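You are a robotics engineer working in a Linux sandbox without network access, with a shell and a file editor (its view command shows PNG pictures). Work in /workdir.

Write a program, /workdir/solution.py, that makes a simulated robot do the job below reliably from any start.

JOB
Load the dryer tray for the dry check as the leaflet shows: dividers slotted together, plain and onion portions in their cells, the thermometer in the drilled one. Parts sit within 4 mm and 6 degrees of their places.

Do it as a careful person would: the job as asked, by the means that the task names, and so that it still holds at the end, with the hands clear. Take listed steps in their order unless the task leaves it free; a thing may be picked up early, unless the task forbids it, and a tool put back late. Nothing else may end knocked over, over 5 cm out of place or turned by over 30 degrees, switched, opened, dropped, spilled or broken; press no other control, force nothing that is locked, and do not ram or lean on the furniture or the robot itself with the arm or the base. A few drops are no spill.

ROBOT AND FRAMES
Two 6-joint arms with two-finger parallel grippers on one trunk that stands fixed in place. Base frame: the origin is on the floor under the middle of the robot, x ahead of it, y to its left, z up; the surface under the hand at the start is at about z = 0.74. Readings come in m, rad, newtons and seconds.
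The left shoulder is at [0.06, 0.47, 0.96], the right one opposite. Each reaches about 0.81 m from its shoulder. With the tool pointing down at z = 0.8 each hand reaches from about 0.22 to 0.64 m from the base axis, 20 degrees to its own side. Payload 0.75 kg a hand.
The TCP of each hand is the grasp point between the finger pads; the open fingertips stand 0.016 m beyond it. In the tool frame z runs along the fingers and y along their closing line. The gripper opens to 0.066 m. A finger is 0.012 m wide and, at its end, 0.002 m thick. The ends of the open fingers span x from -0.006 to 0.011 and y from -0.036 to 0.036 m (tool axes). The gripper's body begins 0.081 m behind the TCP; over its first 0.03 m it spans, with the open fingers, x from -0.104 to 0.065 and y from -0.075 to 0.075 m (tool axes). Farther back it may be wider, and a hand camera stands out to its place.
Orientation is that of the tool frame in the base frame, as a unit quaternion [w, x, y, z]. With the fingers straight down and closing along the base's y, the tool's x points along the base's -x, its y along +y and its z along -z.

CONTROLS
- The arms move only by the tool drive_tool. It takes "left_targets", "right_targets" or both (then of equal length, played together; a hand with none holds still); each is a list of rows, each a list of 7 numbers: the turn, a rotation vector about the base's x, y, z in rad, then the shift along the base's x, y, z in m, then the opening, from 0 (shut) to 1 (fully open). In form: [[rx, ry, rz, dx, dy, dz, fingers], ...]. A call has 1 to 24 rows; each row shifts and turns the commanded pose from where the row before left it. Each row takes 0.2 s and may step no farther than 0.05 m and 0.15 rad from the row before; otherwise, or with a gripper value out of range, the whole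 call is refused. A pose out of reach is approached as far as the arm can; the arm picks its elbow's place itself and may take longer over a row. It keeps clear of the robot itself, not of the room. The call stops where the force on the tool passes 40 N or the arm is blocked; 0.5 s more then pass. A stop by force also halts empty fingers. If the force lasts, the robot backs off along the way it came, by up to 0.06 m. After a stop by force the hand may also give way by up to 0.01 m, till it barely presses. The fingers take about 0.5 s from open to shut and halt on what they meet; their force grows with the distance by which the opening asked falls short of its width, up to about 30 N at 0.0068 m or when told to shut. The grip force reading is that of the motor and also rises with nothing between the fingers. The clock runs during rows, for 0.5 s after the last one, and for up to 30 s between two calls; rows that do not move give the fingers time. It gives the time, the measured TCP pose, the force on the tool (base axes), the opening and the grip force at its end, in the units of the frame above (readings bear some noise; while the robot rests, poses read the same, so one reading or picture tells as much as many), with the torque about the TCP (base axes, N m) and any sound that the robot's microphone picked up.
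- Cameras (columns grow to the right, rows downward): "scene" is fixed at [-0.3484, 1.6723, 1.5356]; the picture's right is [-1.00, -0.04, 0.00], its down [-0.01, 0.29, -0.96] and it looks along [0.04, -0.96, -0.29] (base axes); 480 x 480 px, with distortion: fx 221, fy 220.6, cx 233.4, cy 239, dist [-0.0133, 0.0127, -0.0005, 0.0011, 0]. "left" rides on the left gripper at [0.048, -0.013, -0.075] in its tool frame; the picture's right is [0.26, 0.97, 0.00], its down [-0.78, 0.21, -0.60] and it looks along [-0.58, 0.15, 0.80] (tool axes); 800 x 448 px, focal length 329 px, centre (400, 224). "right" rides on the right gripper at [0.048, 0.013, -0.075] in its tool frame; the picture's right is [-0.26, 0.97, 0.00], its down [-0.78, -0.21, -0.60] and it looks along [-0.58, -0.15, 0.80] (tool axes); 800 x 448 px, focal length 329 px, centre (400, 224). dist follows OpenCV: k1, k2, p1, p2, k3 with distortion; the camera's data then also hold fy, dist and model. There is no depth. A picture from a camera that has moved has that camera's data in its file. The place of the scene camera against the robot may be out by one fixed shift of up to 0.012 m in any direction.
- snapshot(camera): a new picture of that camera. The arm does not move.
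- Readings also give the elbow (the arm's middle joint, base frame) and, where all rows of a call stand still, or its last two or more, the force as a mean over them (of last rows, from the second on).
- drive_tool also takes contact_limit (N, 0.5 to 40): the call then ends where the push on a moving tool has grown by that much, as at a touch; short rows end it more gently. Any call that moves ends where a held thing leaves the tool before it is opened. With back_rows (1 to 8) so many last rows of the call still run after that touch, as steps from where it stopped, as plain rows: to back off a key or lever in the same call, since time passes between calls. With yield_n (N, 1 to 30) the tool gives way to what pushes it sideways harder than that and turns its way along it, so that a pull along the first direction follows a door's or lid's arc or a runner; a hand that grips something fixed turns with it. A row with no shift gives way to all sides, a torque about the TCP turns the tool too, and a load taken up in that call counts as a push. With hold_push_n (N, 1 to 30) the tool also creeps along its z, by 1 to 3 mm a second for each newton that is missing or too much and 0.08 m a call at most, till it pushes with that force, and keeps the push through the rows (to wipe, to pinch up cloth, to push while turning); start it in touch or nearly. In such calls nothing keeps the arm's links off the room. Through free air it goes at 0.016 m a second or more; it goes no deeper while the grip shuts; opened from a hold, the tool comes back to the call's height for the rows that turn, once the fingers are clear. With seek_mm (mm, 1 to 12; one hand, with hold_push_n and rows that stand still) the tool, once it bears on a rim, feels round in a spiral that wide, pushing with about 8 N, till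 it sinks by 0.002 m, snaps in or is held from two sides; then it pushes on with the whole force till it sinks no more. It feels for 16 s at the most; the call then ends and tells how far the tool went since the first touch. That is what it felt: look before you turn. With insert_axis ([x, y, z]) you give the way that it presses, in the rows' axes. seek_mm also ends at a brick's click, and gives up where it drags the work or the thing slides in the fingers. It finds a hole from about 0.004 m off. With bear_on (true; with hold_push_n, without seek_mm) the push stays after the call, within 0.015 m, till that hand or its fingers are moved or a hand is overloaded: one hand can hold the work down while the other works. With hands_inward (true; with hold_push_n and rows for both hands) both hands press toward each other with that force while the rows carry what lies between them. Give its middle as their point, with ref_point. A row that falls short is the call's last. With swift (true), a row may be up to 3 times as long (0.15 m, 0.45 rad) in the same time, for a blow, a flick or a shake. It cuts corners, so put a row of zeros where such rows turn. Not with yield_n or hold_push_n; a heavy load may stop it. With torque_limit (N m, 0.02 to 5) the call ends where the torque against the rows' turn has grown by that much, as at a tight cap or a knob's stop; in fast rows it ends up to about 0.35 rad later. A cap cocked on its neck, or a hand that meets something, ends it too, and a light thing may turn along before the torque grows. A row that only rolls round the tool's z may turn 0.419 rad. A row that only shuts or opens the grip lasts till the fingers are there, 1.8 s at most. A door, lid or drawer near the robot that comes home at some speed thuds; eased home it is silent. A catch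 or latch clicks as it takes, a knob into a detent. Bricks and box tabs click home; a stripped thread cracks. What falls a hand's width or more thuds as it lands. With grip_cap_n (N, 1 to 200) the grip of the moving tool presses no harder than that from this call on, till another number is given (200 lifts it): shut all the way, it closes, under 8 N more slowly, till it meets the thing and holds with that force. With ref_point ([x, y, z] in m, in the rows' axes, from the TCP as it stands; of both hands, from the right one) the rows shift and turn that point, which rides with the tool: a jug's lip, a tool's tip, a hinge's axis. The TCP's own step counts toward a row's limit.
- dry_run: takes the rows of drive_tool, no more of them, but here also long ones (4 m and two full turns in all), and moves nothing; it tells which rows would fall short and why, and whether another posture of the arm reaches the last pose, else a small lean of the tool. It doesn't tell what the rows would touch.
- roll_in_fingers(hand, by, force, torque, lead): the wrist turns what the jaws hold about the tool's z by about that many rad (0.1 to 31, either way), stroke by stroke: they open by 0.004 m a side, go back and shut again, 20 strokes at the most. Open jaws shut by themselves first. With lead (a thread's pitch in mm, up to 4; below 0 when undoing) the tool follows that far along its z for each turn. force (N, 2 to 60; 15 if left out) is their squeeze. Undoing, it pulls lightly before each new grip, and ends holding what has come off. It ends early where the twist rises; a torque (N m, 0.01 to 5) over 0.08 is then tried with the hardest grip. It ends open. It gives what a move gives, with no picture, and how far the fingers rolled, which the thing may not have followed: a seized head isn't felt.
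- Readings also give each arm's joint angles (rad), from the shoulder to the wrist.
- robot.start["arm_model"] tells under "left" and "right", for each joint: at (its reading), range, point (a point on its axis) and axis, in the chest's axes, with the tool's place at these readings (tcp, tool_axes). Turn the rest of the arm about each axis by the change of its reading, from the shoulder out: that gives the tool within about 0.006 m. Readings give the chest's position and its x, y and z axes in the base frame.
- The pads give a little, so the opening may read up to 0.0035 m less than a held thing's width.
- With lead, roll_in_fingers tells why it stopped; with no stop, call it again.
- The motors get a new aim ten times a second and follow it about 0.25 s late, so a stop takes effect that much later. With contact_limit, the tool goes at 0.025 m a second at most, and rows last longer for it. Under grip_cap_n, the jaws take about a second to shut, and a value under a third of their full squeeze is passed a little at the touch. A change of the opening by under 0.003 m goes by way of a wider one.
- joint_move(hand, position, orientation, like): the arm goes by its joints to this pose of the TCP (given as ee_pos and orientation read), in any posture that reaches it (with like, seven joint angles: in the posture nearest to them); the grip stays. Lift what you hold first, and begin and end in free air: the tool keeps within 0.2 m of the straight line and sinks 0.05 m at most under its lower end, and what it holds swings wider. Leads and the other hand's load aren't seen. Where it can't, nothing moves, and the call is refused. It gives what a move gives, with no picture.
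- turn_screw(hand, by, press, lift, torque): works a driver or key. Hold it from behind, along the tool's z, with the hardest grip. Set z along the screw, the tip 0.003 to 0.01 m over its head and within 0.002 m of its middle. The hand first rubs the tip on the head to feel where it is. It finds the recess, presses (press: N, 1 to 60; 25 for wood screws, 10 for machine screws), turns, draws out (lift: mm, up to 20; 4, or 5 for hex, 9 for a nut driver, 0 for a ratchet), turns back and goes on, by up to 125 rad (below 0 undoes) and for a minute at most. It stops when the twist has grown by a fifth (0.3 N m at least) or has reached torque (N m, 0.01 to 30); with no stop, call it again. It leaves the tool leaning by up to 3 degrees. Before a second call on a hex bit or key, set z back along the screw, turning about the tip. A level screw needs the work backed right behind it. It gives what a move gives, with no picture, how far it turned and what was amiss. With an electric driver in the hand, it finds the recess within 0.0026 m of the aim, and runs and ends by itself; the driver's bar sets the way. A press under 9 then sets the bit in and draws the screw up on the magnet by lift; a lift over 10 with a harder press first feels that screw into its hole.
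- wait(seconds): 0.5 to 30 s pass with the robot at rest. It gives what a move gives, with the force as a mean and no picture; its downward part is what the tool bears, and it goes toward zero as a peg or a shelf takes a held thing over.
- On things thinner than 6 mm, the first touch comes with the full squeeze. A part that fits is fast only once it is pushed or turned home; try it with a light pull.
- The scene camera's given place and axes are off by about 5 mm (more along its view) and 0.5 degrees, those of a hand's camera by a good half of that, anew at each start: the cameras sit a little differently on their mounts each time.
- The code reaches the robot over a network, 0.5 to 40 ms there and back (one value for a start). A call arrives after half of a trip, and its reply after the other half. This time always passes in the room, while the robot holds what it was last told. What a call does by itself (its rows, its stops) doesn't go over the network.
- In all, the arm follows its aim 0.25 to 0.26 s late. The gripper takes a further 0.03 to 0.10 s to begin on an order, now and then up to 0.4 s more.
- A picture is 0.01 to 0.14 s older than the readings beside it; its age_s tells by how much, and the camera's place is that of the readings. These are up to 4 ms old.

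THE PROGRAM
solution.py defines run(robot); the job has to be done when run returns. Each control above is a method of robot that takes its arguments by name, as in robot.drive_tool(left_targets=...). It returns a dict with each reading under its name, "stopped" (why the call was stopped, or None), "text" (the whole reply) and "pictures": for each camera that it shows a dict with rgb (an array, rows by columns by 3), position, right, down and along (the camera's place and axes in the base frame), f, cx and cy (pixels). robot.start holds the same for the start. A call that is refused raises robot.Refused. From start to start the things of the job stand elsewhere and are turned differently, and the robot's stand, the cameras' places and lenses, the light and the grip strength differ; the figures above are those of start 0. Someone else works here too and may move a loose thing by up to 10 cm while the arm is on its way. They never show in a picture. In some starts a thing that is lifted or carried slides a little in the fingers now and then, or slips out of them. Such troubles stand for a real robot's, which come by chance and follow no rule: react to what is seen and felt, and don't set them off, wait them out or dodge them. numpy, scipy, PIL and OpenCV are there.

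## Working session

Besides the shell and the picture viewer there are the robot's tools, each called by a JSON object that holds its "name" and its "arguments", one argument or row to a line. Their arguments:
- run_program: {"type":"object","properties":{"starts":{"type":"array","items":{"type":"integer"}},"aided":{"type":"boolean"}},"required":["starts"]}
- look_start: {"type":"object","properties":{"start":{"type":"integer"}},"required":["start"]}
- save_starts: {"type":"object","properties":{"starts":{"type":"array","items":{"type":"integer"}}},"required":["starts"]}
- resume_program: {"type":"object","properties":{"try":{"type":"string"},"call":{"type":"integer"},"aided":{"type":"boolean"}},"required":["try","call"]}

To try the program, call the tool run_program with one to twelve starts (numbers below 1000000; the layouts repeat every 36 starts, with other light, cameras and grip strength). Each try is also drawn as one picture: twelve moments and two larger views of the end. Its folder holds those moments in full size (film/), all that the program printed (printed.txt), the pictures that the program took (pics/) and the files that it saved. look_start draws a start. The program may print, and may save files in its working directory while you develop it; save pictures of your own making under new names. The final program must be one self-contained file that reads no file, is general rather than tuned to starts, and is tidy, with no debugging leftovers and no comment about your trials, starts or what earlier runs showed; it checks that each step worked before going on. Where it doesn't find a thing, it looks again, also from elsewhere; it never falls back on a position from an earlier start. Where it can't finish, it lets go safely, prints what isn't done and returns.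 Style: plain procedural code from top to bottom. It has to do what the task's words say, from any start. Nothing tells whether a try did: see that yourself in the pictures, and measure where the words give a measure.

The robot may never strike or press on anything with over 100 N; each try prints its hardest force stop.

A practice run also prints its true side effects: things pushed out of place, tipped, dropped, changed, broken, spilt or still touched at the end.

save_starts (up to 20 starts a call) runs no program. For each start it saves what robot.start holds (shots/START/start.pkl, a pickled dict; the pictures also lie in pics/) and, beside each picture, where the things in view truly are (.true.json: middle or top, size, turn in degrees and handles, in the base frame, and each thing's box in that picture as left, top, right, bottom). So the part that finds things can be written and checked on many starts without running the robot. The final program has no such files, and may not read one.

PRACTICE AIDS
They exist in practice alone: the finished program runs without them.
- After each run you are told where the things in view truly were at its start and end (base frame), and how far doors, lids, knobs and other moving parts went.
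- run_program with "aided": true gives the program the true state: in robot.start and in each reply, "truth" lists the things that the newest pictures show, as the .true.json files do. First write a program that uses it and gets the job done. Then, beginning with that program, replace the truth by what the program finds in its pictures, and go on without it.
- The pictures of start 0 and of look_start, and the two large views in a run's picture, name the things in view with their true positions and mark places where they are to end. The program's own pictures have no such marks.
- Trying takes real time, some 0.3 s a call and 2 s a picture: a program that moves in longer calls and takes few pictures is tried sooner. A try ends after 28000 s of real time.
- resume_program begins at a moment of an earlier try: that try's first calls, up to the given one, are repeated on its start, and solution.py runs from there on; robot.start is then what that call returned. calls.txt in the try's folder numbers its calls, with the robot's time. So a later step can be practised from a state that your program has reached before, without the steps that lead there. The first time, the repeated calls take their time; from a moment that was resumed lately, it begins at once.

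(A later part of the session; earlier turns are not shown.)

```bash
cd /workdir && cat src/k_job.py && cat src/z_dev.py
```

```text
# ------------------------------------------------------------------ loading the tray

def cells(*spots):
    """Places for portions in the tray's frame, whose x runs to the robot's right and whose y away from it."""
    return [shift(column * PITCH, row * 0.0468, 0.0035) for column, row in spots]


STEPS = {"long": [shift(z=0.0005)],
         "cross": [flat(x, 0, 0.0005, np.pi / 2) for x in NOTCHES[[2, 1, 3, 0]]],
         "plain": cells((-1, 1), (-1, -1), (-2, 1), (-2, -1)),
         "onion": cells((0, 1), (0, -1), (1, 1), (1, -1), (2, 1)),
         "drilled": cells((2, -1))}
AIMED, ALLOWED = {"long": 0.0016, "cross": 0.0026, "plain": 0.0026, "onion": 0.0026, "drilled": 0.002}, 0.0037
PORTIONS = ("plain", "onion", "drilled")
NEAREST_TRAY, EASY, HARD = 0.44, 3.0, 5.0
SEATED, LET_SINK = 0.030, 0.004


def lies_at(thing, pose, tolerance=None):
    """Whether a thing lies at a pose, either way round."""
    local, tolerance = inverse(pose) @ thing.pose, tolerance or thing.tolerance
    angle = np.arccos(min(abs(local[0, 0]), 1))
    return (np.linalg.norm(local[:3, 3]) < tolerance and local[2, 2] > 0.995
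            and angle < tolerance / (0.15 if thing.name == "long" else 0.045))


def open_places(w, sort):
    """The places for a sort of thing that are not filled, and the things of that sort that are in none."""
    goals = [w.tray.pose @ place for place in STEPS[sort]]
    things = [thing for thing in w.things if thing.sort == sort]
    return ([goal for goal in goals if not any(lies_at(thing, goal) for thing in things)],
            [thing for thing in things if not any(lies_at(thing, goal) for goal in goals)])


def next_step(w):
    """The sort of thing in the leaflet's first step that is not done."""
    return next((sort for sort in STEPS if open_places(w, sort)[0]), None)


def free_way(w, direction):
    """How far the tray can slide toward the robot (-1) or away from it (1), and the thing that stops it."""
    stops, half = [(np.inf, None)], w.tray.kind.size / 2
    for thing in w.things[2:]:
        along, across, _ = place_of(inverse(w.tray.pose) @ thing.pose, CORNERS * thing.kind.size).T
        if not thing.in_tray and max(along.min(), -along.max()) < half[0] + 0.006 and across.mean() * direction > 0:
            stops.append(((across * direction).min() - half[1] - 0.02, thing))
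    return min(stops, key=lambda stop: stop[0])


def slide_tray(w, goal):
    w.subject = w.tray
    plan = plan_move(w, w.tray, w.tray.pose, goal)
    if plan is None:
        raise Trouble("the tray's rim is out of reach")
    slide(w, plan)


def free_spots(w, thing, near=None):
    """Level spots where a thing can be put: the nearest to a point first or, without one, beside the tray's way."""
    if thing.name == "long":
        return [w.tray.pose @ shift(0, y, 0.0005) for y in (-0.04, -0.06)]
    around = obstacles(surroundings(w) + boxes_of(other for other in w.things[1:] if other is not thing))
    spots, full_turn = [], 2 * np.pi if thing.name == "thermometer" else np.pi
    for x, y, yaw in itertools.product(np.arange(-0.15, 0.16, 0.025), np.arange(-0.545, 0.55, 0.025),
                                       np.arange(0, full_turn, np.pi / 4)):
        pose = resting(w, thing.name, *(w.board.pose[:2, 3] + (x, y)), yaw)
        level = pose[2, 2] > 0.9999
        if thing.name == "thermometer":
            pose = pose @ frame(thing.pose[:3, :3], (0, 0, dial_height(np.arccos(thing.pose[2, 2])) - STEM_END))
        points = body_points(thing, pose)
        aside = near is not None or np.abs(points[:, 1] - w.tray.pose[1, 3]).min() > 0.275
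        if level and aside and clearance(around, points) > 0.015:
            spots.append(pose)
    return sorted(spots, key=lambda pose: np.linalg.norm(pose[:2, 3] - (thing.pose[:2, 3] if near is None else near)))


def move_on(w, thing, spots, leads_on=lambda spot: True):
    """Carry a thing to the first of these spots that it can be taken to and that leads on. Returns whether one does."""
    if not plan_move(w, thing, thing.pose):
        return False
    for limit, spot in itertools.product((EASY, 25), spots[:60]):
        plan = plan_move(w, thing, thing.pose, spot, limit)
        if plan and leads_on(spot):
            w.subject = thing
            carry(w, plan, w.tray if over_tray(w, *spot[:2, 3]) else w.board)
            return True
    return False


def put_aside(w, thing):
    if not move_on(w, thing, free_spots(w, thing)):
        raise Trouble(f"the {thing.name} is in the way")


def load(w, plan):
    """Take a thing to its place in the tray. A cross divider goes by the notch that the long one has there."""
    thing = w.subject = plan.thing
    long = next(other for other in w.things if other.name == "long")
    if thing.in_tray and abs(thing.pose[2, 3] - plan.end[2, 3]) < 0.002 and lies_at(thing, plan.end, 0.015):
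        start = inverse(w.tray.pose) @ thing.pose
        slide(w, plan)
        for other in w.things:
            if thing is long and other.name == "cross" and other.in_tray:
                other.pose, other.inspected = long.pose @ inverse(w.tray.pose @ start) @ other.pose, False
                other.tolerance = ROUGHLY
    elif thing.name == "cross":
        level = w.tray.pose @ about(2, np.pi * (long.pose[:3, 0] @ w.tray.pose[:3, 0] < 0)) @ STEPS["long"][0]
        plan.end = long.pose @ inverse(level) @ plan.end
        carry(w, plan, long)
    else:
        carry(w, plan, w.tray)


def inspect(w):
    """Measure all that lies in the tray. What was set down since the last time has to lie close to its place."""
    w.subject = None
    views = survey(w, 0)
    take_stock(w, views)
    for thing in w.things:
        if thing.sort in AIMED:
            thing.tolerance = ALLOWED if thing.inspected else min(AIMED[thing.sort] + 0.0003 * thing.handled, ALLOWED)
        thing.inspected = True
    note(w, "inspect", views)


def bring_nearer(w, things, goal):
    """Put one of the things where a hand can take it on to the goal, or turn one that no hand can grip."""
    empty = [cell for sort in PORTIONS if things[0].name == "portion" for cell in open_places(w, sort)[0]]
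    for thing in things:
        if move_on(w, thing, empty + free_spots(w, thing), lambda spot: plan_move(w, thing, spot, goal)):
            return
    for thing in things:
        push = thing.name == "portion" and not thing.in_tray and plan_push(w, thing)
        if push:
            w.subject = thing
            push_round(w, push)
            return
    raise Trouble(f"no {things[0].sort} one can be brought to its place")


def advance(w, sort):
    """Bring one thing to its place or, failing that, do something that makes it possible."""
    goals, things = open_places(w, sort)
    if not things:
        raise Trouble(f"no {sort} one is left")
    strays = [thing for thing in things if thing.in_tray]
    goal = goals[0]
    if strays:
        things = strays[:1]
        goal = next((goal for goal in goals if lies_at(things[0], goal, 0.03)), goal)
    plans = [plan_move(w, thing, thing.pose, goal) for thing in things]
    plan = min(filter(None, plans), key=lambda plan: plan.cost - 10 * plan.thing.pose[0, 3], default=None)
    gap, blocker = free_way(w, -1)
    wanted = w.tray.pose[0, 3] - NEAREST_TRAY
    note(w, "plan", sort, plan, gap, wanted)
    cost = plan.cost if plan else np.inf
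    if cost > EASY and min(gap, wanted) > 0.02:
        slide_tray(w, shift(-min(gap, wanted)) @ w.tray.pose)
    elif cost > HARD and wanted > 0.02 and blocker.name == "portion" and move_on(w, blocker, free_spots(w, blocker)):
        return
    elif plan:
        load(w, plan)
    elif not (wanted > 0.02 and move_on(w, blocker, free_spots(w, blocker))):
        bring_nearer(w, things, goal)


def stand_thermometer(w):
    """Bring the thermometer a step nearer to standing in the drilled portion, or see that it does."""
    drilled, thing, w.subject = the(w, "drilled"), the(w, "thermometer"), None
    goal = shift(*place_of(drilled.pose, (0, 0, SEATED)))
    if thing and np.linalg.norm(thing.pose[:3, 3] - goal[:3, 3]) < 0.03:
        refit(w, look_around(w, goal[:3, 3], 1.0, 0.17), thing, PLACED)
        note(w, "found", thing, step_between(goal, thing.pose))
        if thing.seen > 0.28:
            w.finished = np.linalg.norm(thing.pose[:3, 3] - goal[:3, 3]) < 0.0065 and thing.pose[2, 2] > 0.98
            if w.finished:
                return
            upright = nudged(thing.pose, np.r_[goal[:3, 3] - thing.pose[:3, 3], np.cross(thing.pose[:3, 2], UP)])
            plan = plan_entry(w, thing, shift(z=LET_SINK) @ upright)
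            drilled.inspected = False
            carry(w, plan, drilled)
            return
    thing = seek_thermometer(w)
    offer, entry = plan_offer(w, thing, thing.pose), plan_entry(w, thing, shift(z=LET_SINK) @ goal)
    note(w, "offer", offer and offer.cost, entry and entry.cost)
    if offer:
        drilled.inspected = False
        carry(w, offer, drilled, entry)
    elif not move_on(w, thing, free_spots(w, thing, (w.tray.pose[0, 3] - 0.18, np.clip(thing.pose[1, 3], 0, 0.35))),
                     lambda spot: plan_offer(w, thing, spot)):
        raise Trouble("the thermometer is out of reach")


def recover(w):
    """After a trouble: let go, and find the thing again that was being handled."""
    withdraw(w)
    thing, w.subject, w.troubled, w.finished = w.subject, None, False, False
    if thing is None or thing.name == "thermometer":
        return
    if thing is w.tray:
        w.surveys += 1
        views = survey(w, w.surveys)
        move_to(w, w.tray, find_tray(w, views).pose)
        refit(w, views, w.tray, LYING, (0.015, 0.008, 0.004, 0.002, 0.001))
        take_stock(w, views)
    else:
        find_again(w, thing)


# ---- dev harness
import pickle as _pickle, time as _time, traceback as _tb
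class Spy:
    def __init__(s,robot):
        s._r=robot; s.start=robot.start; s.Refused=robot.Refused; s.log=[('start',{},robot.start)]; s.t0=_time.time(); s.truth=robot.start.get('truth'); s.n=0; s.marks=0; s.last=robot.start; s.out=open('notes.txt','w')
    def __getattr__(s,name):
        f=getattr(s._r,name)
        def g(**kw):
            r=f(**kw); s.n+=1
            if 'left_ee_pos' in r: s.last=r
            if r.get('truth'): s.truth=r['truth']
            s.log.append((name,kw,{k:v for k,v in r.items() if k!='pictures'})); return r
        return g
    def save(s):
        _pickle.dump(s.log,open('log.pkl','wb')); print('calls',s.n,'pictures',sum(l[0]=='snapshot' for l in s.log),'real s',round(_time.time()-s.t0),'cpu',round(_time.process_time()))
np.set_printoptions(precision=1,suppress=True,linewidth=200)
def mm(step): return ' '.join('%.1f'%v for v in np.r_[step[:3]*1000,np.degrees(step[3:])])
_NAMES={'long':'long','cross':'cross','portion':'portion','tray':'dryer tray','thermometer':'button thermom'}
def true_of(w,thing):
    T=[x for x in (w.robot.truth or []) if _NAMES[thing.name] in x['name']]
    x=min(T,key=lambda x:np.linalg.norm(np.array(x['centre'])-where(w,thing)[:3,3]),default=None)
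    return x if x and np.linalg.norm(np.array(x['centre'])-where(w,thing)[:3,3])<0.11 else None
def desc(p):
    if p is None: return 'none'
    return ' '.join('%s lean%d off%d yaw%d'%(h,round(np.degrees(np.arcsin(np.clip(-g[2,0],-1,1)))),place_of(g,(0,0,.01))[0]*1000,np.degrees(yaw_of(p.end@g@about(1,np.pi)))) for h,g in p.grips.items())+' cost %.1f from %s'%(p.cost,mm(p.thing.pose[:3,3]))
def checkpoint(w):
    r,m=w.robot,getattr(w,'measured',None);w.robot=w.measured=None
    _pickle.dump(w,open('cp_%d.pkl'%r.n,'wb'));w.robot,w.measured=r,m
    print(r.n,'checkpoint',file=r.out,flush=True)
def resume(robot,path):
    w=_pickle.load(open(path,'rb'));w.robot=robot;robot.n=int(path.split('cp_')[1][:-4])
    for t in w.things: t.kind=KINDS[t.name]
    return w
def keep(w,tag,data):
    r,m=w.robot,getattr(w,'measured',None);w.robot=w.measured=None
    _pickle.dump((w,data),open('k_%d_%s.pkl'%(r.n,tag),'wb'));w.robot,w.measured=r,m
def mark_thermo(w,view,P,name):
    cam=camera_in(view);pts,_,vis=thermometer_outline(cam[:3,3],P[None,:3,3],P[None,:3,2]);px=pixels_of(view.arm,cam,pts[0][vis[0]])[0]
    im=np.ascontiguousarray(view.rgb[:,:,::-1])
    for p in np.clip(px,-999,1999): cv2.circle(im,tuple(np.round(p*16).astype(int)),14,(0,0,255),-1,cv2.LINE_AA,4)
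    im=np.ascontiguousarray(im[::-1,::-1]);cv2.putText(im,name[1:7],(5,20),0,0.7,(255,255,255),2);cv2.imwrite(name,im)
def note(w,what,thing=None,v=None,*more):
    R=w.robot;t=''
    if R is None or not hasattr(R,'out'): return
    if what=='plan': print(R.n,'== plan',thing,desc(v),'gap %.3f wanted %.3f'%more,file=R.out,flush=True);return
    if what=='inspect':
        keep(w,'inspect',(w.tray,[SimpleNamespace(**{**v.__dict__,'colours':None}) for v in thing],R.truth));print(R.n,'inspect tray-home',mm(step_between(w.home,w.tray.pose)),'%.2f'%w.tray.seen,file=R.out)
        tr=true_of(w,w.tray)
        for t in w.things:
            if t.in_tray and t.sort in STEPS:
                b=inverse(w.tray.pose)@t.pose;g=min(STEPS[t.sort],key=lambda g:np.linalg.norm(g[:3,3]-b[:3,3]));x=true_of(w,t);s=''
                if x and tr and np.linalg.norm(np.array(x['centre'])-t.pose[:3,3])<.02: s='true '+mm((inverse(flat(*tr['centre'],np.radians(tr['yaw'])))@flat(*x['centre'],0))[:3,3]-g[:3,3])
                print('  ',t.sort,mm(g[:2,3]),'off',mm(b[:3,3]-g[:3,3]),'y%.1f'%((np.degrees(yaw_of(b)-yaw_of(g))+90)%180-90),'%.2f/%.2f'%(t.seen,t.ends_seen),'ok' if lies_at(t,w.tray.pose@g) else 'BAD',s,file=R.out,flush=True)
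        return
    if what=='spot':
        keep(w,'spot',(w.tray,[SimpleNamespace(**{**x.__dict__,'colours':None}) for x in thing],R.truth));tr=[x for x in R.truth or [] if 'button' in x['name']]
        print(R.n,'spot',mm(v),'->',mm(more[0][:3,3]),'tilt %.0f'%np.degrees(np.arccos(more[0][2,2])),' '.join('%.2f/%.2f'%r[:2] for r in w.results),*[(x['centre'],x['tilt']) for x in tr],file=R.out,flush=True)
        for j,x in enumerate(thing): mark_thermo(w,x,more[0],f'm{R.n:04d}_{j}.jpg')
        return
    if getattr(thing,'name','')=='thermometer' and what=='placed': print(R.n,'placed thermo',mm(v),file=R.out,flush=True);return
    if getattr(thing,'name','')=='thermometer' and what in('before','held','placed','found'):
        vs=[f.view for f in w.measured];keep(w,what,(thing,[SimpleNamespace(**{**x.__dict__,'colours':None}) for x in vs],R.truth));P=where(w,thing)
        for j,x in enumerate(vs): mark_thermo(w,x,P,f'm{R.n:04d}_{j}.jpg')
        print(R.n,what,'thermo','' if v is None else mm(v),'seen %.2f'%thing.seen,'at',mm(P[:3,3]),'tilt %.1f'%np.degrees(np.arccos(P[2,2])),*[(x['centre'],x['tilt']) for x in R.truth or [] if 'button' in x['name']],file=R.out,flush=True);return
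    if not hasattr(thing,'name'): print(R.n,what,thing if thing is not None else '',v if v is not None else '',*more,file=R.out,flush=True);return
    if what in('before','held','placed','slid to','found'):
        if what!='found' or len(w.measured)<60: keep(w,what.split()[0],(thing,[SimpleNamespace(**{**v.__dict__,'colours':None}) for v in {id(f.view):f.view for f in w.measured}.values()],R.truth))
        ims={}
        for f in w.measured:
            im=ims.setdefault(id(f.view),np.ascontiguousarray(f.view.rgb[:,:,::-1]))
            for a,b,c in zip(f.pixels,f.normals*(f.gaps/f.scale)[:,None],f.clear): cv2.line(im,tuple(np.round(a*16).astype(int)),tuple(np.round((a+b*3*c)*16).astype(int)),(0,255,255) if c else (0,0,255),1,cv2.LINE_AA,4)
        for j,im in enumerate(list(ims.values())[:3]):
            im=np.ascontiguousarray(im[::-1,::-1]);cv2.putText(im,f'{R.n} {what} {thing.name}',(5,20),0,0.7,(255,255,255),2);cv2.imwrite(f'm{R.n:04d}_{j}.jpg',im)
        t='seen %.2f/%.2f n%d'%(thing.seen,thing.ends_seen,thing.shown)
        if thing.name=='portion' and what in('before','found'): t+=' %s %.2f %.2f q%.0f'%(thing.sort,*getattr(thing,'features',(0,0)),thing.sighting)
        x,tr=true_of(w,thing),true_of(w,w.tray)
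        if x and tr:
            a=inverse(flat(*tr['centre'],np.radians(tr['yaw'])))@flat(*x['centre'],np.radians(x['yaw']));b=inverse(w.tray.pose)@where(w,thing)
            if thing is w.tray: a=flat(*tr['centre'],np.radians(tr['yaw']));b=thing.pose
            t+=" | true %.0f %.0f %.0f y%.0f t%s est-true %s y%.1f"%(*a[:3,3]*1000,np.degrees(yaw_of(a)),x['tilt'],mm(b[:3,3]-a[:3,3]),(np.degrees(yaw_of(b)-yaw_of(a))+90)%180-90)
    if what in('shut',): t='w '+' '.join('%.1f'%(a.width*1000) for a in w.arms.values())
    print(R.n,what,thing.name,'' if v is None else mm(v),t,*['%.2f'%x for x in more],file=R.out,flush=True)
```

```bash
cd /workdir && cat src/a_base.py src/b_arm.py src/c_things.py
```

```text
"""Load the dryer tray: dividers, portions and thermometer, in the leaflet's order."""
import itertools
from types import SimpleNamespace

import cv2
import numpy as np
from scipy.spatial.transform import Rotation

HANDS = ("left", "right")
UP = np.array([0.0, 0.0, 1.0])


class Trouble(Exception):
    """A step has failed."""


# ------------------------------------------------------------------ geometry

def turn(vector):
    return Rotation.from_rotvec(vector).as_matrix()


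def turn_of(matrix):
    return Rotation.from_matrix(matrix).as_rotvec()


def frame(rotation, position):
    pose = np.eye(4)
    pose[:3, :3], pose[:3, 3] = rotation, position
    return pose


def shift(x=0.0, y=0.0, z=0.0):
    return frame(np.eye(3), (x, y, z))


def about(axis, angle):
    """A turn about the x (0), y (1) or z (2) axis, as a pose."""
    pose, i, j = np.eye(4), (axis + 1) % 3, (axis + 2) % 3
    pose[i, i] = pose[j, j] = np.cos(angle)
    pose[j, i], pose[i, j] = np.sin(angle), -np.sin(angle)
    return pose


def flat(x, y, z, yaw):
    return shift(x, y, z) @ about(2, yaw)


def yaw_of(pose):
    return np.arctan2(pose[1, 0], pose[0, 0])


def inverse(pose):
    return frame(pose[:3, :3].T, -pose[:3, :3].T @ pose[:3, 3])


def place_of(pose, points):
    return np.asarray(points) @ pose[:3, :3].T + pose[:3, 3]


def nudged(pose, step):
    """The pose after a shift and a turn about its own origin, both in outer axes."""
    return frame(turn(step[3:]) @ pose[:3, :3], pose[:3, 3] + step[:3])


def step_between(a, b):
    return np.r_[b[:3, 3] - a[:3, 3], turn_of(b[:3, :3] @ a[:3, :3].T)]


def unit(vector):
    return vector / np.linalg.norm(vector, axis=-1, keepdims=True)


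# ------------------------------------------------------------------ the arms

SHOULDER = (0.06, 0.47, 0.96)
ELBOW_OFFSET, UPPER_ARM, FOREARM, HAND_LENGTH = 0.0595, 0.3, 0.3, 0.2
JOINT_LOW = np.array([-2.0, -1.0, 0.5, -2.2, 0.25, -2.95])
JOINT_HIGH = np.array([2.0, 1.21, 2.6, 2.2, 2.1, 2.95])
STIFFNESS = np.array([43.0, 133.0, 227.0, 25.0, 85.0, 14.0])
STRETCHED_ELBOW, FULL_OPENING = 0.92, 0.066


def new_arm(name, start):
    """An arm's state. Offsets, base and mount are refined from its camera's pictures."""
    side = 1 if name == "left" else -1
    arm = SimpleNamespace(name=name, side=side, offsets=np.zeros(6), fingers=1.0,
                          base=shift(SHOULDER[0], side * SHOULDER[1], SHOULDER[2]),
                          play=np.zeros(6))
    arm.given_base = arm.base.copy()
    read_arm(arm, start)
    picture = start["pictures"][name]
    axes = np.array([picture["right"], picture["down"], picture["along"]]).T
    arm.mount = inverse(tool_pose(arm)) @ frame(turn(turn_of(axes)), picture["position"])
    arm.given_mount = arm.mount.copy()
    arm.focal, arm.centre = picture["f"], np.array([picture["cx"], picture["cy"]]) - 0.5
    return arm


def chain(side, base, q):
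    """The tool's pose, and each joint's axis and a point on it."""
    pose, axes, points = base, [], []
    links = (None, None, shift(ELBOW_OFFSET, 0, UPPER_ARM), shift(0, 0, FOREARM), None, None)
    for angle, axis, link in zip(q, (2, 1, 1, 2, 1, 2), links):
        sign = -side if axis == 2 else 1
        pose = (pose if link is None else pose @ link) @ about(axis, sign * angle)
        axes.append(sign * pose[:3, axis])
        points.append(pose[:3, 3])
    return pose @ shift(0, 0, HAND_LENGTH), np.array(axes), np.array(points)


def tool_pose(arm, q=None):
    """Where the tool truly is at these joint readings."""
    return chain(arm.side, arm.base, (arm.q if q is None else q) + arm.offsets)[0]


def joints_for(arm, poses):
    """The joint readings that put the tool at a pose (or at each of many), or as near as the arm stretches."""
    local = np.moveaxis(inverse(arm.base) @ poses, (-2, -1), (0, 1))
    x, y, z = local[:3, 3] - HAND_LENGTH * local[:3, 2]
    chord, out = np.hypot(ELBOW_OFFSET, UPPER_ARM), np.hypot(x, y)
    crank, heading = np.arctan2(ELBOW_OFFSET, UPPER_ARM), np.arctan2(y, x)
    bend = np.arccos(np.clip((out**2 + z**2 - chord**2 - FOREARM**2) / (2 * chord * FOREARM), -1, 1))
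    shoulder = np.arctan2(out, z) - crank - np.arctan2(FOREARM * np.sin(bend), chord + FOREARM * np.cos(bend))
    pitch = shoulder + bend + crank
    ahead = np.cos(heading) * local[0] + np.sin(heading) * local[1]
    across = np.cos(heading) * local[1] - np.sin(heading) * local[0]
    under, along = np.cos(pitch) * ahead - np.sin(pitch) * local[2], np.sin(pitch) * ahead + np.cos(pitch) * local[2]
    return np.stack([-arm.side * heading, shoulder, bend + crank, -arm.side * np.arctan2(across[2], under[2]),
                     np.arccos(np.clip(along[2], -1, 1)), -arm.side * np.arctan2(along[1], -along[0])],
                    axis=-1) - arm.offsets


def joint_margin(arm, poses):
    """How far the joints stay from their limits at a pose (or at each of many); below zero it is out of reach."""
    q = joints_for(arm, poses)
    return np.minimum(q - JOINT_LOW, JOINT_HIGH - q).min(axis=-1)


def read_arm(arm, reply):
    q = np.delete(reply[arm.name + "_joint angles"], 2)
    pose, axes, points = chain(arm.side, arm.given_base, q)
    levers = np.cross(axes, pose[:3, 3] - points).T
    miss = reply[arm.name + "_ee_pos"] - pose[:3, 3]
    arm.q = q + levers.T @ np.linalg.solve(levers @ levers.T + 0.05 * np.eye(3), miss)
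    arm.width = reply[arm.name + "_grip_width"]
    arm.force = np.array(reply[arm.name + "_force"])
    arm.torques = np.r_[np.cross(axes[:3], points[4] - points[:3]) @ arm.force,
                        axes[3:] @ reply[arm.name + "_ft_torque"]]


def half_play(q):
    """Half of the stretch over which friction holds each joint while its command moves."""
    stretch = UPPER_ARM * np.sin(q[1] + 0.2) + FOREARM * np.sin(q[1] + q[2])
    return np.array([0.0028, 0.0085 + 0.023 * stretch, 0.0075, 0.002, 0.0033, 0.0038])


def sag(q):
    """How far the joints rest from their commands, friction apart."""
    return np.array([0, 0.018 + half_play(q)[1], -0.017, 0, 0.002, 0])


def commands_along(arm, path, relax):
    """Joint commands that make the joints follow the path: each reversal first takes up the play.
    With `relax`, a joint that pauses stops pulling against its friction."""
    play, last = np.clip(arm.play, -1, 1), arm.q
    commands = [last + arm.play * half_play(last) - sag(last)]
    for q in path:
        moving = np.abs(q - last) > 0.0009
        play = np.where(moving, np.sign(q - last), play * (not relax))
        if len(commands) == 1 and len(path) > 1 and np.abs(play - arm.play).max() > 0.5:
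            commands.append(last + play * half_play(last) - sag(last))
        last = np.where(moving, q, last)
        commands.append(last + play * half_play(last) - sag(last))
    return commands, play


def by_turns(w, paths):
    """What is left of the paths, in stairs on which a stretched arm moves its shoulder and its elbow by turns."""
    now = np.array([w.arms[hand].q for hand in paths])
    points = np.stack(list(paths.values()), axis=1)
    points, stairs = [now, *points[np.abs(points - now).sum(axis=(1, 2)).argmin():]], []
        if min(a[:, 2].min(), b[:, 2].min()) > STRETCHED_ELBOW:
            stairs.append(b)
            continue
        steps = np.linspace(a, b, 2 + int(np.abs(b - a)[:, 2].max() / 0.025))
        for low, high in zip(steps, steps[1:]):
            corner = high.copy()
            corner[:, 1:3] = np.minimum(low, high)[:, 1:3]
            stairs += [corner, corner, high, high]
    return dict(zip(paths, np.stack(stairs, axis=1)))


def rows_for(arm, commands, fingers):
    poses = [chain(arm.side, arm.given_base, q)[0] for q in commands]
    steps = [step_between(a, b) for a, b in zip(poses, poses[1:])]
    return [[*map(float, step[3:]), *map(float, step[:3]), float(fingers)] for step in steps]


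def split_long(rows):
    """Cut rows that step too far into equal parts, for all hands alike."""
    count = max(map(len, rows.values()))
    rows = {hand: [[0.0] * 6 + r[0][6:]] * (count - len(r)) + r for hand, r in rows.items()}
    result = {hand: [] for hand in rows}
    for i in range(count):
        parts = 1 + int(max(max(np.linalg.norm(r[i][:3]) / 0.149, np.linalg.norm(r[i][3:6]) / 0.049)
                            for r in rows.values()))
        for hand, r in rows.items():
            result[hand] += [[value / parts for value in r[i][:6]] + r[i][6:]] * parts
    return result


def drive(w, rows, **options):
    """Play rows of any number and read the arms. A call that is stopped is a trouble."""
    for first in range(0, max(map(len, rows.values())), 24):
        reply = w.robot.drive_tool(**{hand + "_targets": r[first:first + 24] for hand, r in rows.items()}, **options)
        for arm in w.arms.values():
            read_arm(arm, reply)
        if reply["stopped"]:
            for arm in (w.arms[hand] for hand in rows):
                arm.play = np.clip(([0, 0.8, 0.2, 0, 0, 0] - arm.torques) / STIFFNESS / half_play(arm.q), -1, 1)
            raise Trouble("a move was stopped: " + reply["stopped"])


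def follow(w, paths, rest=1, touching=False, relax=False):
    """Drive the hands along joint paths of equal length; what a touching hand falls short by stays as a push.

    In a stretched arm the friction of shoulder and elbow together can read as a force that stops the call.
    """
    plans = {hand: commands_along(w.arms[hand], path, relax) for hand, path in paths.items()}
    try:
        drive(w, split_long({hand: rows_for(w.arms[hand], commands + commands[-1:] * rest, w.arms[hand].fingers)
                             for hand, (commands, _) in plans.items()}))
    except Trouble as stop:
        if relax or "force" not in str(stop) or all(w.arms[hand].q[2] > STRETCHED_ELBOW for hand in paths):
            raise
        note(w, "by turns", str(stop)[:60], [w.arms[hand].q[1:3].round(2).tolist() for hand in paths])
        return follow(w, by_turns(w, paths), rest, touching, relax=True)
    for hand, (_, play) in plans.items():
        arm = w.arms[hand]
        short = paths[hand][-1] - arm.q
        blocked = touching & (np.abs(short) > 0.004)
        arm.play = play + blocked * short / half_play(arm.q)


def without_reversal(arm, q):
    """Joints near q that spare the shoulder a small reversal, whose play would spoil a fine move."""
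    back = arm.q[1] - q[1]
    if not 0 < back * np.clip(arm.play[1], -1, 1) < 0.012:
        return q
    pose, axes, points = chain(arm.side, arm.base, q + arm.offsets)
    effect = (np.c_[np.cross(axes, pose[:3, 3] - points), axes] * [1, 1, 0.3, 0.1, 0.1, 0.1]).T
    others = np.linalg.lstsq(np.delete(effect, 1, axis=1), -back * effect[:, 1], rcond=None)[0]
    return q + np.insert(others, 1, back)


def line(w, goals, pace=0.03, rest=1, touching=False):
    """Move the tools in straight lines to their goals, by `pace` metres a row."""
    starts = {hand: tool_pose(w.arms[hand]) for hand in goals}
    steps = {hand: step_between(starts[hand], goal) for hand, goal in goals.items()}
    count = 1 + int(max(max(np.linalg.norm(s[:3]), np.linalg.norm(s[3:]) / 4) for s in steps.values()) / pace)
    paths = {}
    for hand in goals:
        arm = w.arms[hand]
        path = joints_for(arm, np.array([nudged(starts[hand], steps[hand] * (i + 1) / count) for i in range(count)]))
        path = np.clip(np.unwrap([arm.q, *path], axis=0)[1:], JOINT_LOW - 0.1, JOINT_HIGH + [0.1, 0.01, 0.1, 0.1, 0.1, 0.1])
        paths[hand] = [without_reversal(arm, q) for q in path] if pace < 0.015 else path
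    follow(w, paths, rest, touching)


def miss_of(w, goals):
    return max((goal[:3, 3] - tool_pose(w.arms[hand])[:3, 3] for hand, goal in goals.items()), key=np.linalg.norm)


def raised(goals, height):
    return {hand: shift(z=height) @ goal for hand, goal in goals.items()}


def settle(w, goals, tolerance=0.0009, touching=False, axes=2):
    """Move to the goals slowly, and again while the tools stand beside them."""
    for _ in range(5):
        line(w, goals, 0.008, touching=touching)
        if np.abs(miss_of(w, goals)[:axes]).max() < tolerance:
            break


def travel(w, goals, arch=0.04, pace=0.04):
    """Move the tools in arches through free air; the wrists turn as their joints allow."""
    ends = {hand: joints_for(w.arms[hand], goal) for hand, goal in goals.items()}
    starts = {hand: tool_pose(w.arms[hand]) for hand in goals}
    count = 1 + int(max(max(np.linalg.norm(goals[hand][:3, 3] - starts[hand][:3, 3]),
                            np.abs(ends[hand] - w.arms[hand].q).max() / 3) for hand in goals) / pace)
    paths = {hand: [] for hand in goals}
    for (hand, goal), i in itertools.product(goals.items(), range(count)):
        arm, part = w.arms[hand], (i + 1) / count
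        q = arm.q + part * (ends[hand] - arm.q)
        pose = tool_pose(arm, q)
        pose[:3, 3] = starts[hand][:3, 3] + part * (goal[:3, 3] - starts[hand][:3, 3])
        pose[2, 3] += min(arch, 0.02 * (i + 1), 0.02 * (count - 1 - i))
        paths[hand].append(joints_for(arm, pose) if joint_margin(arm, pose) > -0.02 else q)
    follow(w, paths, rest=2)


def set_fingers(w, hands, width):
    for hand in hands:
        w.arms[hand].fingers = min(width / FULL_OPENING, 1.0)
    drive(w, {hand: [[0.0] * 6 + [w.arms[hand].fingers]] for hand in hands})


# ------------------------------------------------------------------ the things

TABLE_TOP, BOARD_TOP, TRAY_FLOOR = 0.740, 0.748, 0.751
PITCH, NOTCH = 0.0984, 0.005
NOTCHES = PITCH * np.array([-1.5, -0.5, 0.5, 1.5])


def block(length, width, height, x=0.0, z=0.0, y=0.0):
    """A box as its lowest and highest corner."""
    half = np.array([length, width, height]) / 2
    return np.array([[x, y, z] - half, [x, y, z] + half])


def divider_blocks(length, foot, notches, notched_side):
    """A strip with a foot at each end and notches of half its height."""
    inner = length / 2 - 0.003
    cuts = [-inner] + [x + side * NOTCH / 2 for x in notches for side in (-1, 1)] + [inner]
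    return ([block(2 * inner, 0.003, 0.008, z=-0.004 * notched_side)]
            + [block(b - a, 0.003, 0.008, (a + b) / 2, 0.004 * notched_side) for a, b in zip(cuts[::2], cuts[1::2])]
            + [block(0.003, foot, 0.016, end * (inner + 0.0015)) for end in (-1, 1)])


def kind(size, blocks, colour, ground=None, rounding=0.0, rough=0.0002, spacing=0.008, solids=None):
    """A kind of thing: the rounded blocks that make its outline, its colour, the colour behind its edges,
    their roughness, and the solids that it fills."""
    return SimpleNamespace(size=np.array(size), blocks=blocks, colour=colour, ground=ground, rounding=rounding,
                           rough=rough, spacing=spacing, solids=np.array(blocks if solids is None else solids))


TRAY_SOLIDS = ([block(0.5, 0.19, 0.003, z=-0.009)] + [block(0.52, 0.006, 0.02, y=y) for y in (-0.0985, 0.0985)]
               + [block(0.006, 0.2, 0.02, x=x) for x in (-0.2565, 0.2565)])
KINDS = {
    "board": kind((0.9, 0.375, 0.008), [block(0.9, 0.375, 0.008)], "green", "grey", rough=0.0005),
    "tray": kind((0.52, 0.204, 0.021), [block(0.5168, 0.2006, 0.0001, z=0.0089)], "grey", "green", 0.0012, 0.0005,
                 solids=TRAY_SOLIDS),
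    "long": kind((0.498, 0.04, 0.016), divider_blocks(0.498, 0.04, NOTCHES, 1), "blue", spacing=0.0035),
    "cross": kind((0.183, 0.016, 0.016), divider_blocks(0.183, 0.016, [0.0], -1), "blue", spacing=0.0025),
    "portion": kind((0.09, 0.058, 0.022), [block(0.0803, 0.0484, 0.015, z=0.0005)], "brown", None, 0.0038,
                    0.0008, 0.003, [block(0.088, 0.056, 0.022)]),
    "thermometer": kind((0.03, 0.03, 0.073), [], "steel", solids=[block(0.027, 0.027, 0.009),
                                                                  block(0.003, 0.003, 0.032, z=-0.0205)]),
    "stand": kind((0.044, 0.044, 0.026), [], "dark", solids=[block(0.04, 0.04, 0.006, z=-0.01), block(0.019, 0.019, 0.026)]),
    "fingers": kind((0, 0, 0), [], "dark", rough=0.00005),
}
FINGER_EDGES = np.array([[[0.00884, -0.00069, 0.016], [0.01634, 0.01418, -0.02]],
                         [[0.00233, -0.00215, 0.016], [-0.01402, 0.00236, -0.03]]])
FINGER_HULLS = [[(0.0068, 0, 0.017), (0.0068, 0.002, 0.017), (-0.005, 0, 0.017), (0.021, 0.021, -0.038),
                 (0.018, 0, -0.038), (-0.02, 0.001, -0.06), (-0.02, 0.026, -0.06)],
                [(x, y, z) for x, z in ((0.015, -0.035), (0.027, -0.047), (0.03, -0.06), (0, -0.07))
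                 for y in (0.001, 0.023)]]
CORNERS = np.array(list(itertools.product((-0.5, 0.5), repeat=3)))


def new_thing(name, pose, hand=None):
    """A thing's pose is in the base frame or, while a hand holds it, in that hand's tool frame."""
    return SimpleNamespace(name=name, sort=name, kind=KINDS[name], pose=pose, hand=hand, in_tray=False,
                           shown=0, seen=0.0, ends_seen=0.0, sighting=0.0, handled=0, inspected=True, tolerance=0.003)


def the(w, sort):
    return next((thing for thing in w.things if thing.sort == sort), None)


def surroundings(w):
    """The bin and the leaflet that stand behind the board, as boxes with their poses."""
    board = flat(*w.board.pose[:2, 3], TABLE_TOP, yaw_of(w.board.pose) % np.pi - np.pi / 2)
    return [(board, block(0.3, 0.37, 0.16, x=0.38, y=0.07)), (board, block(0.24, 0.43, 0.16, x=0.38, y=0.07)),
            (board, block(0.24, 0.36, 0.28, x=0.38, y=0.07)),
            (board @ shift(0.205, -0.38) @ about(1, np.pi / 6), block(0.2, 0.47, 0.4, x=0.1, z=0.12))]


def move_to(w, thing, pose):
    """Note a thing's new pose; the tray takes its contents along."""
    if thing.name == "tray":
        for other in w.things:
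            if other.in_tray:
                other.pose = pose @ inverse(thing.pose) @ other.pose
    thing.pose = pose


def where(w, thing):
    return thing.pose if thing.hand is None else tool_pose(w.arms[thing.hand]) @ thing.pose


def over_tray(w, x, y):
    return (np.abs(place_of(inverse(w.tray.pose), (x, y, 0))[:2]) < w.tray.kind.size[:2] / 2).all()


def resting(w, name, x, y, yaw):
    """The pose of a thing that lies in the tray, on the board, on the table or aslant across the board's edge."""
    size, board = KINDS[name].size, w.board.pose
    if over_tray(w, x, y):
        return flat(x, y, TRAY_FLOOR + size[2] / 2, yaw)
    beyond = np.abs(place_of(inverse(board), (x, y, 0))[:2]) - w.board.kind.size[:2] / 2
    axis = int(beyond.argmax())
    outward = board[:3, axis] * np.sign(board[:2, axis] @ ((x, y) - board[:2, 3]))
    extent = np.abs(outward @ about(2, yaw)[:3, :2]) @ size[:2] / 2
    if beyond[axis] <= 0:
        return flat(x, y, BOARD_TOP + size[2] / 2, yaw)
    if beyond[axis] >= extent:
        return flat(x, y, TABLE_TOP + size[2] / 2, yaw)
    slope = (BOARD_TOP - TABLE_TOP) / (beyond[axis] + extent)
    return nudged(flat(x, y, TABLE_TOP + slope * extent + size[2] / 2, yaw),
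                  np.r_[0, 0, 0, np.cross(UP, outward) * min(slope, 0.25)])
```

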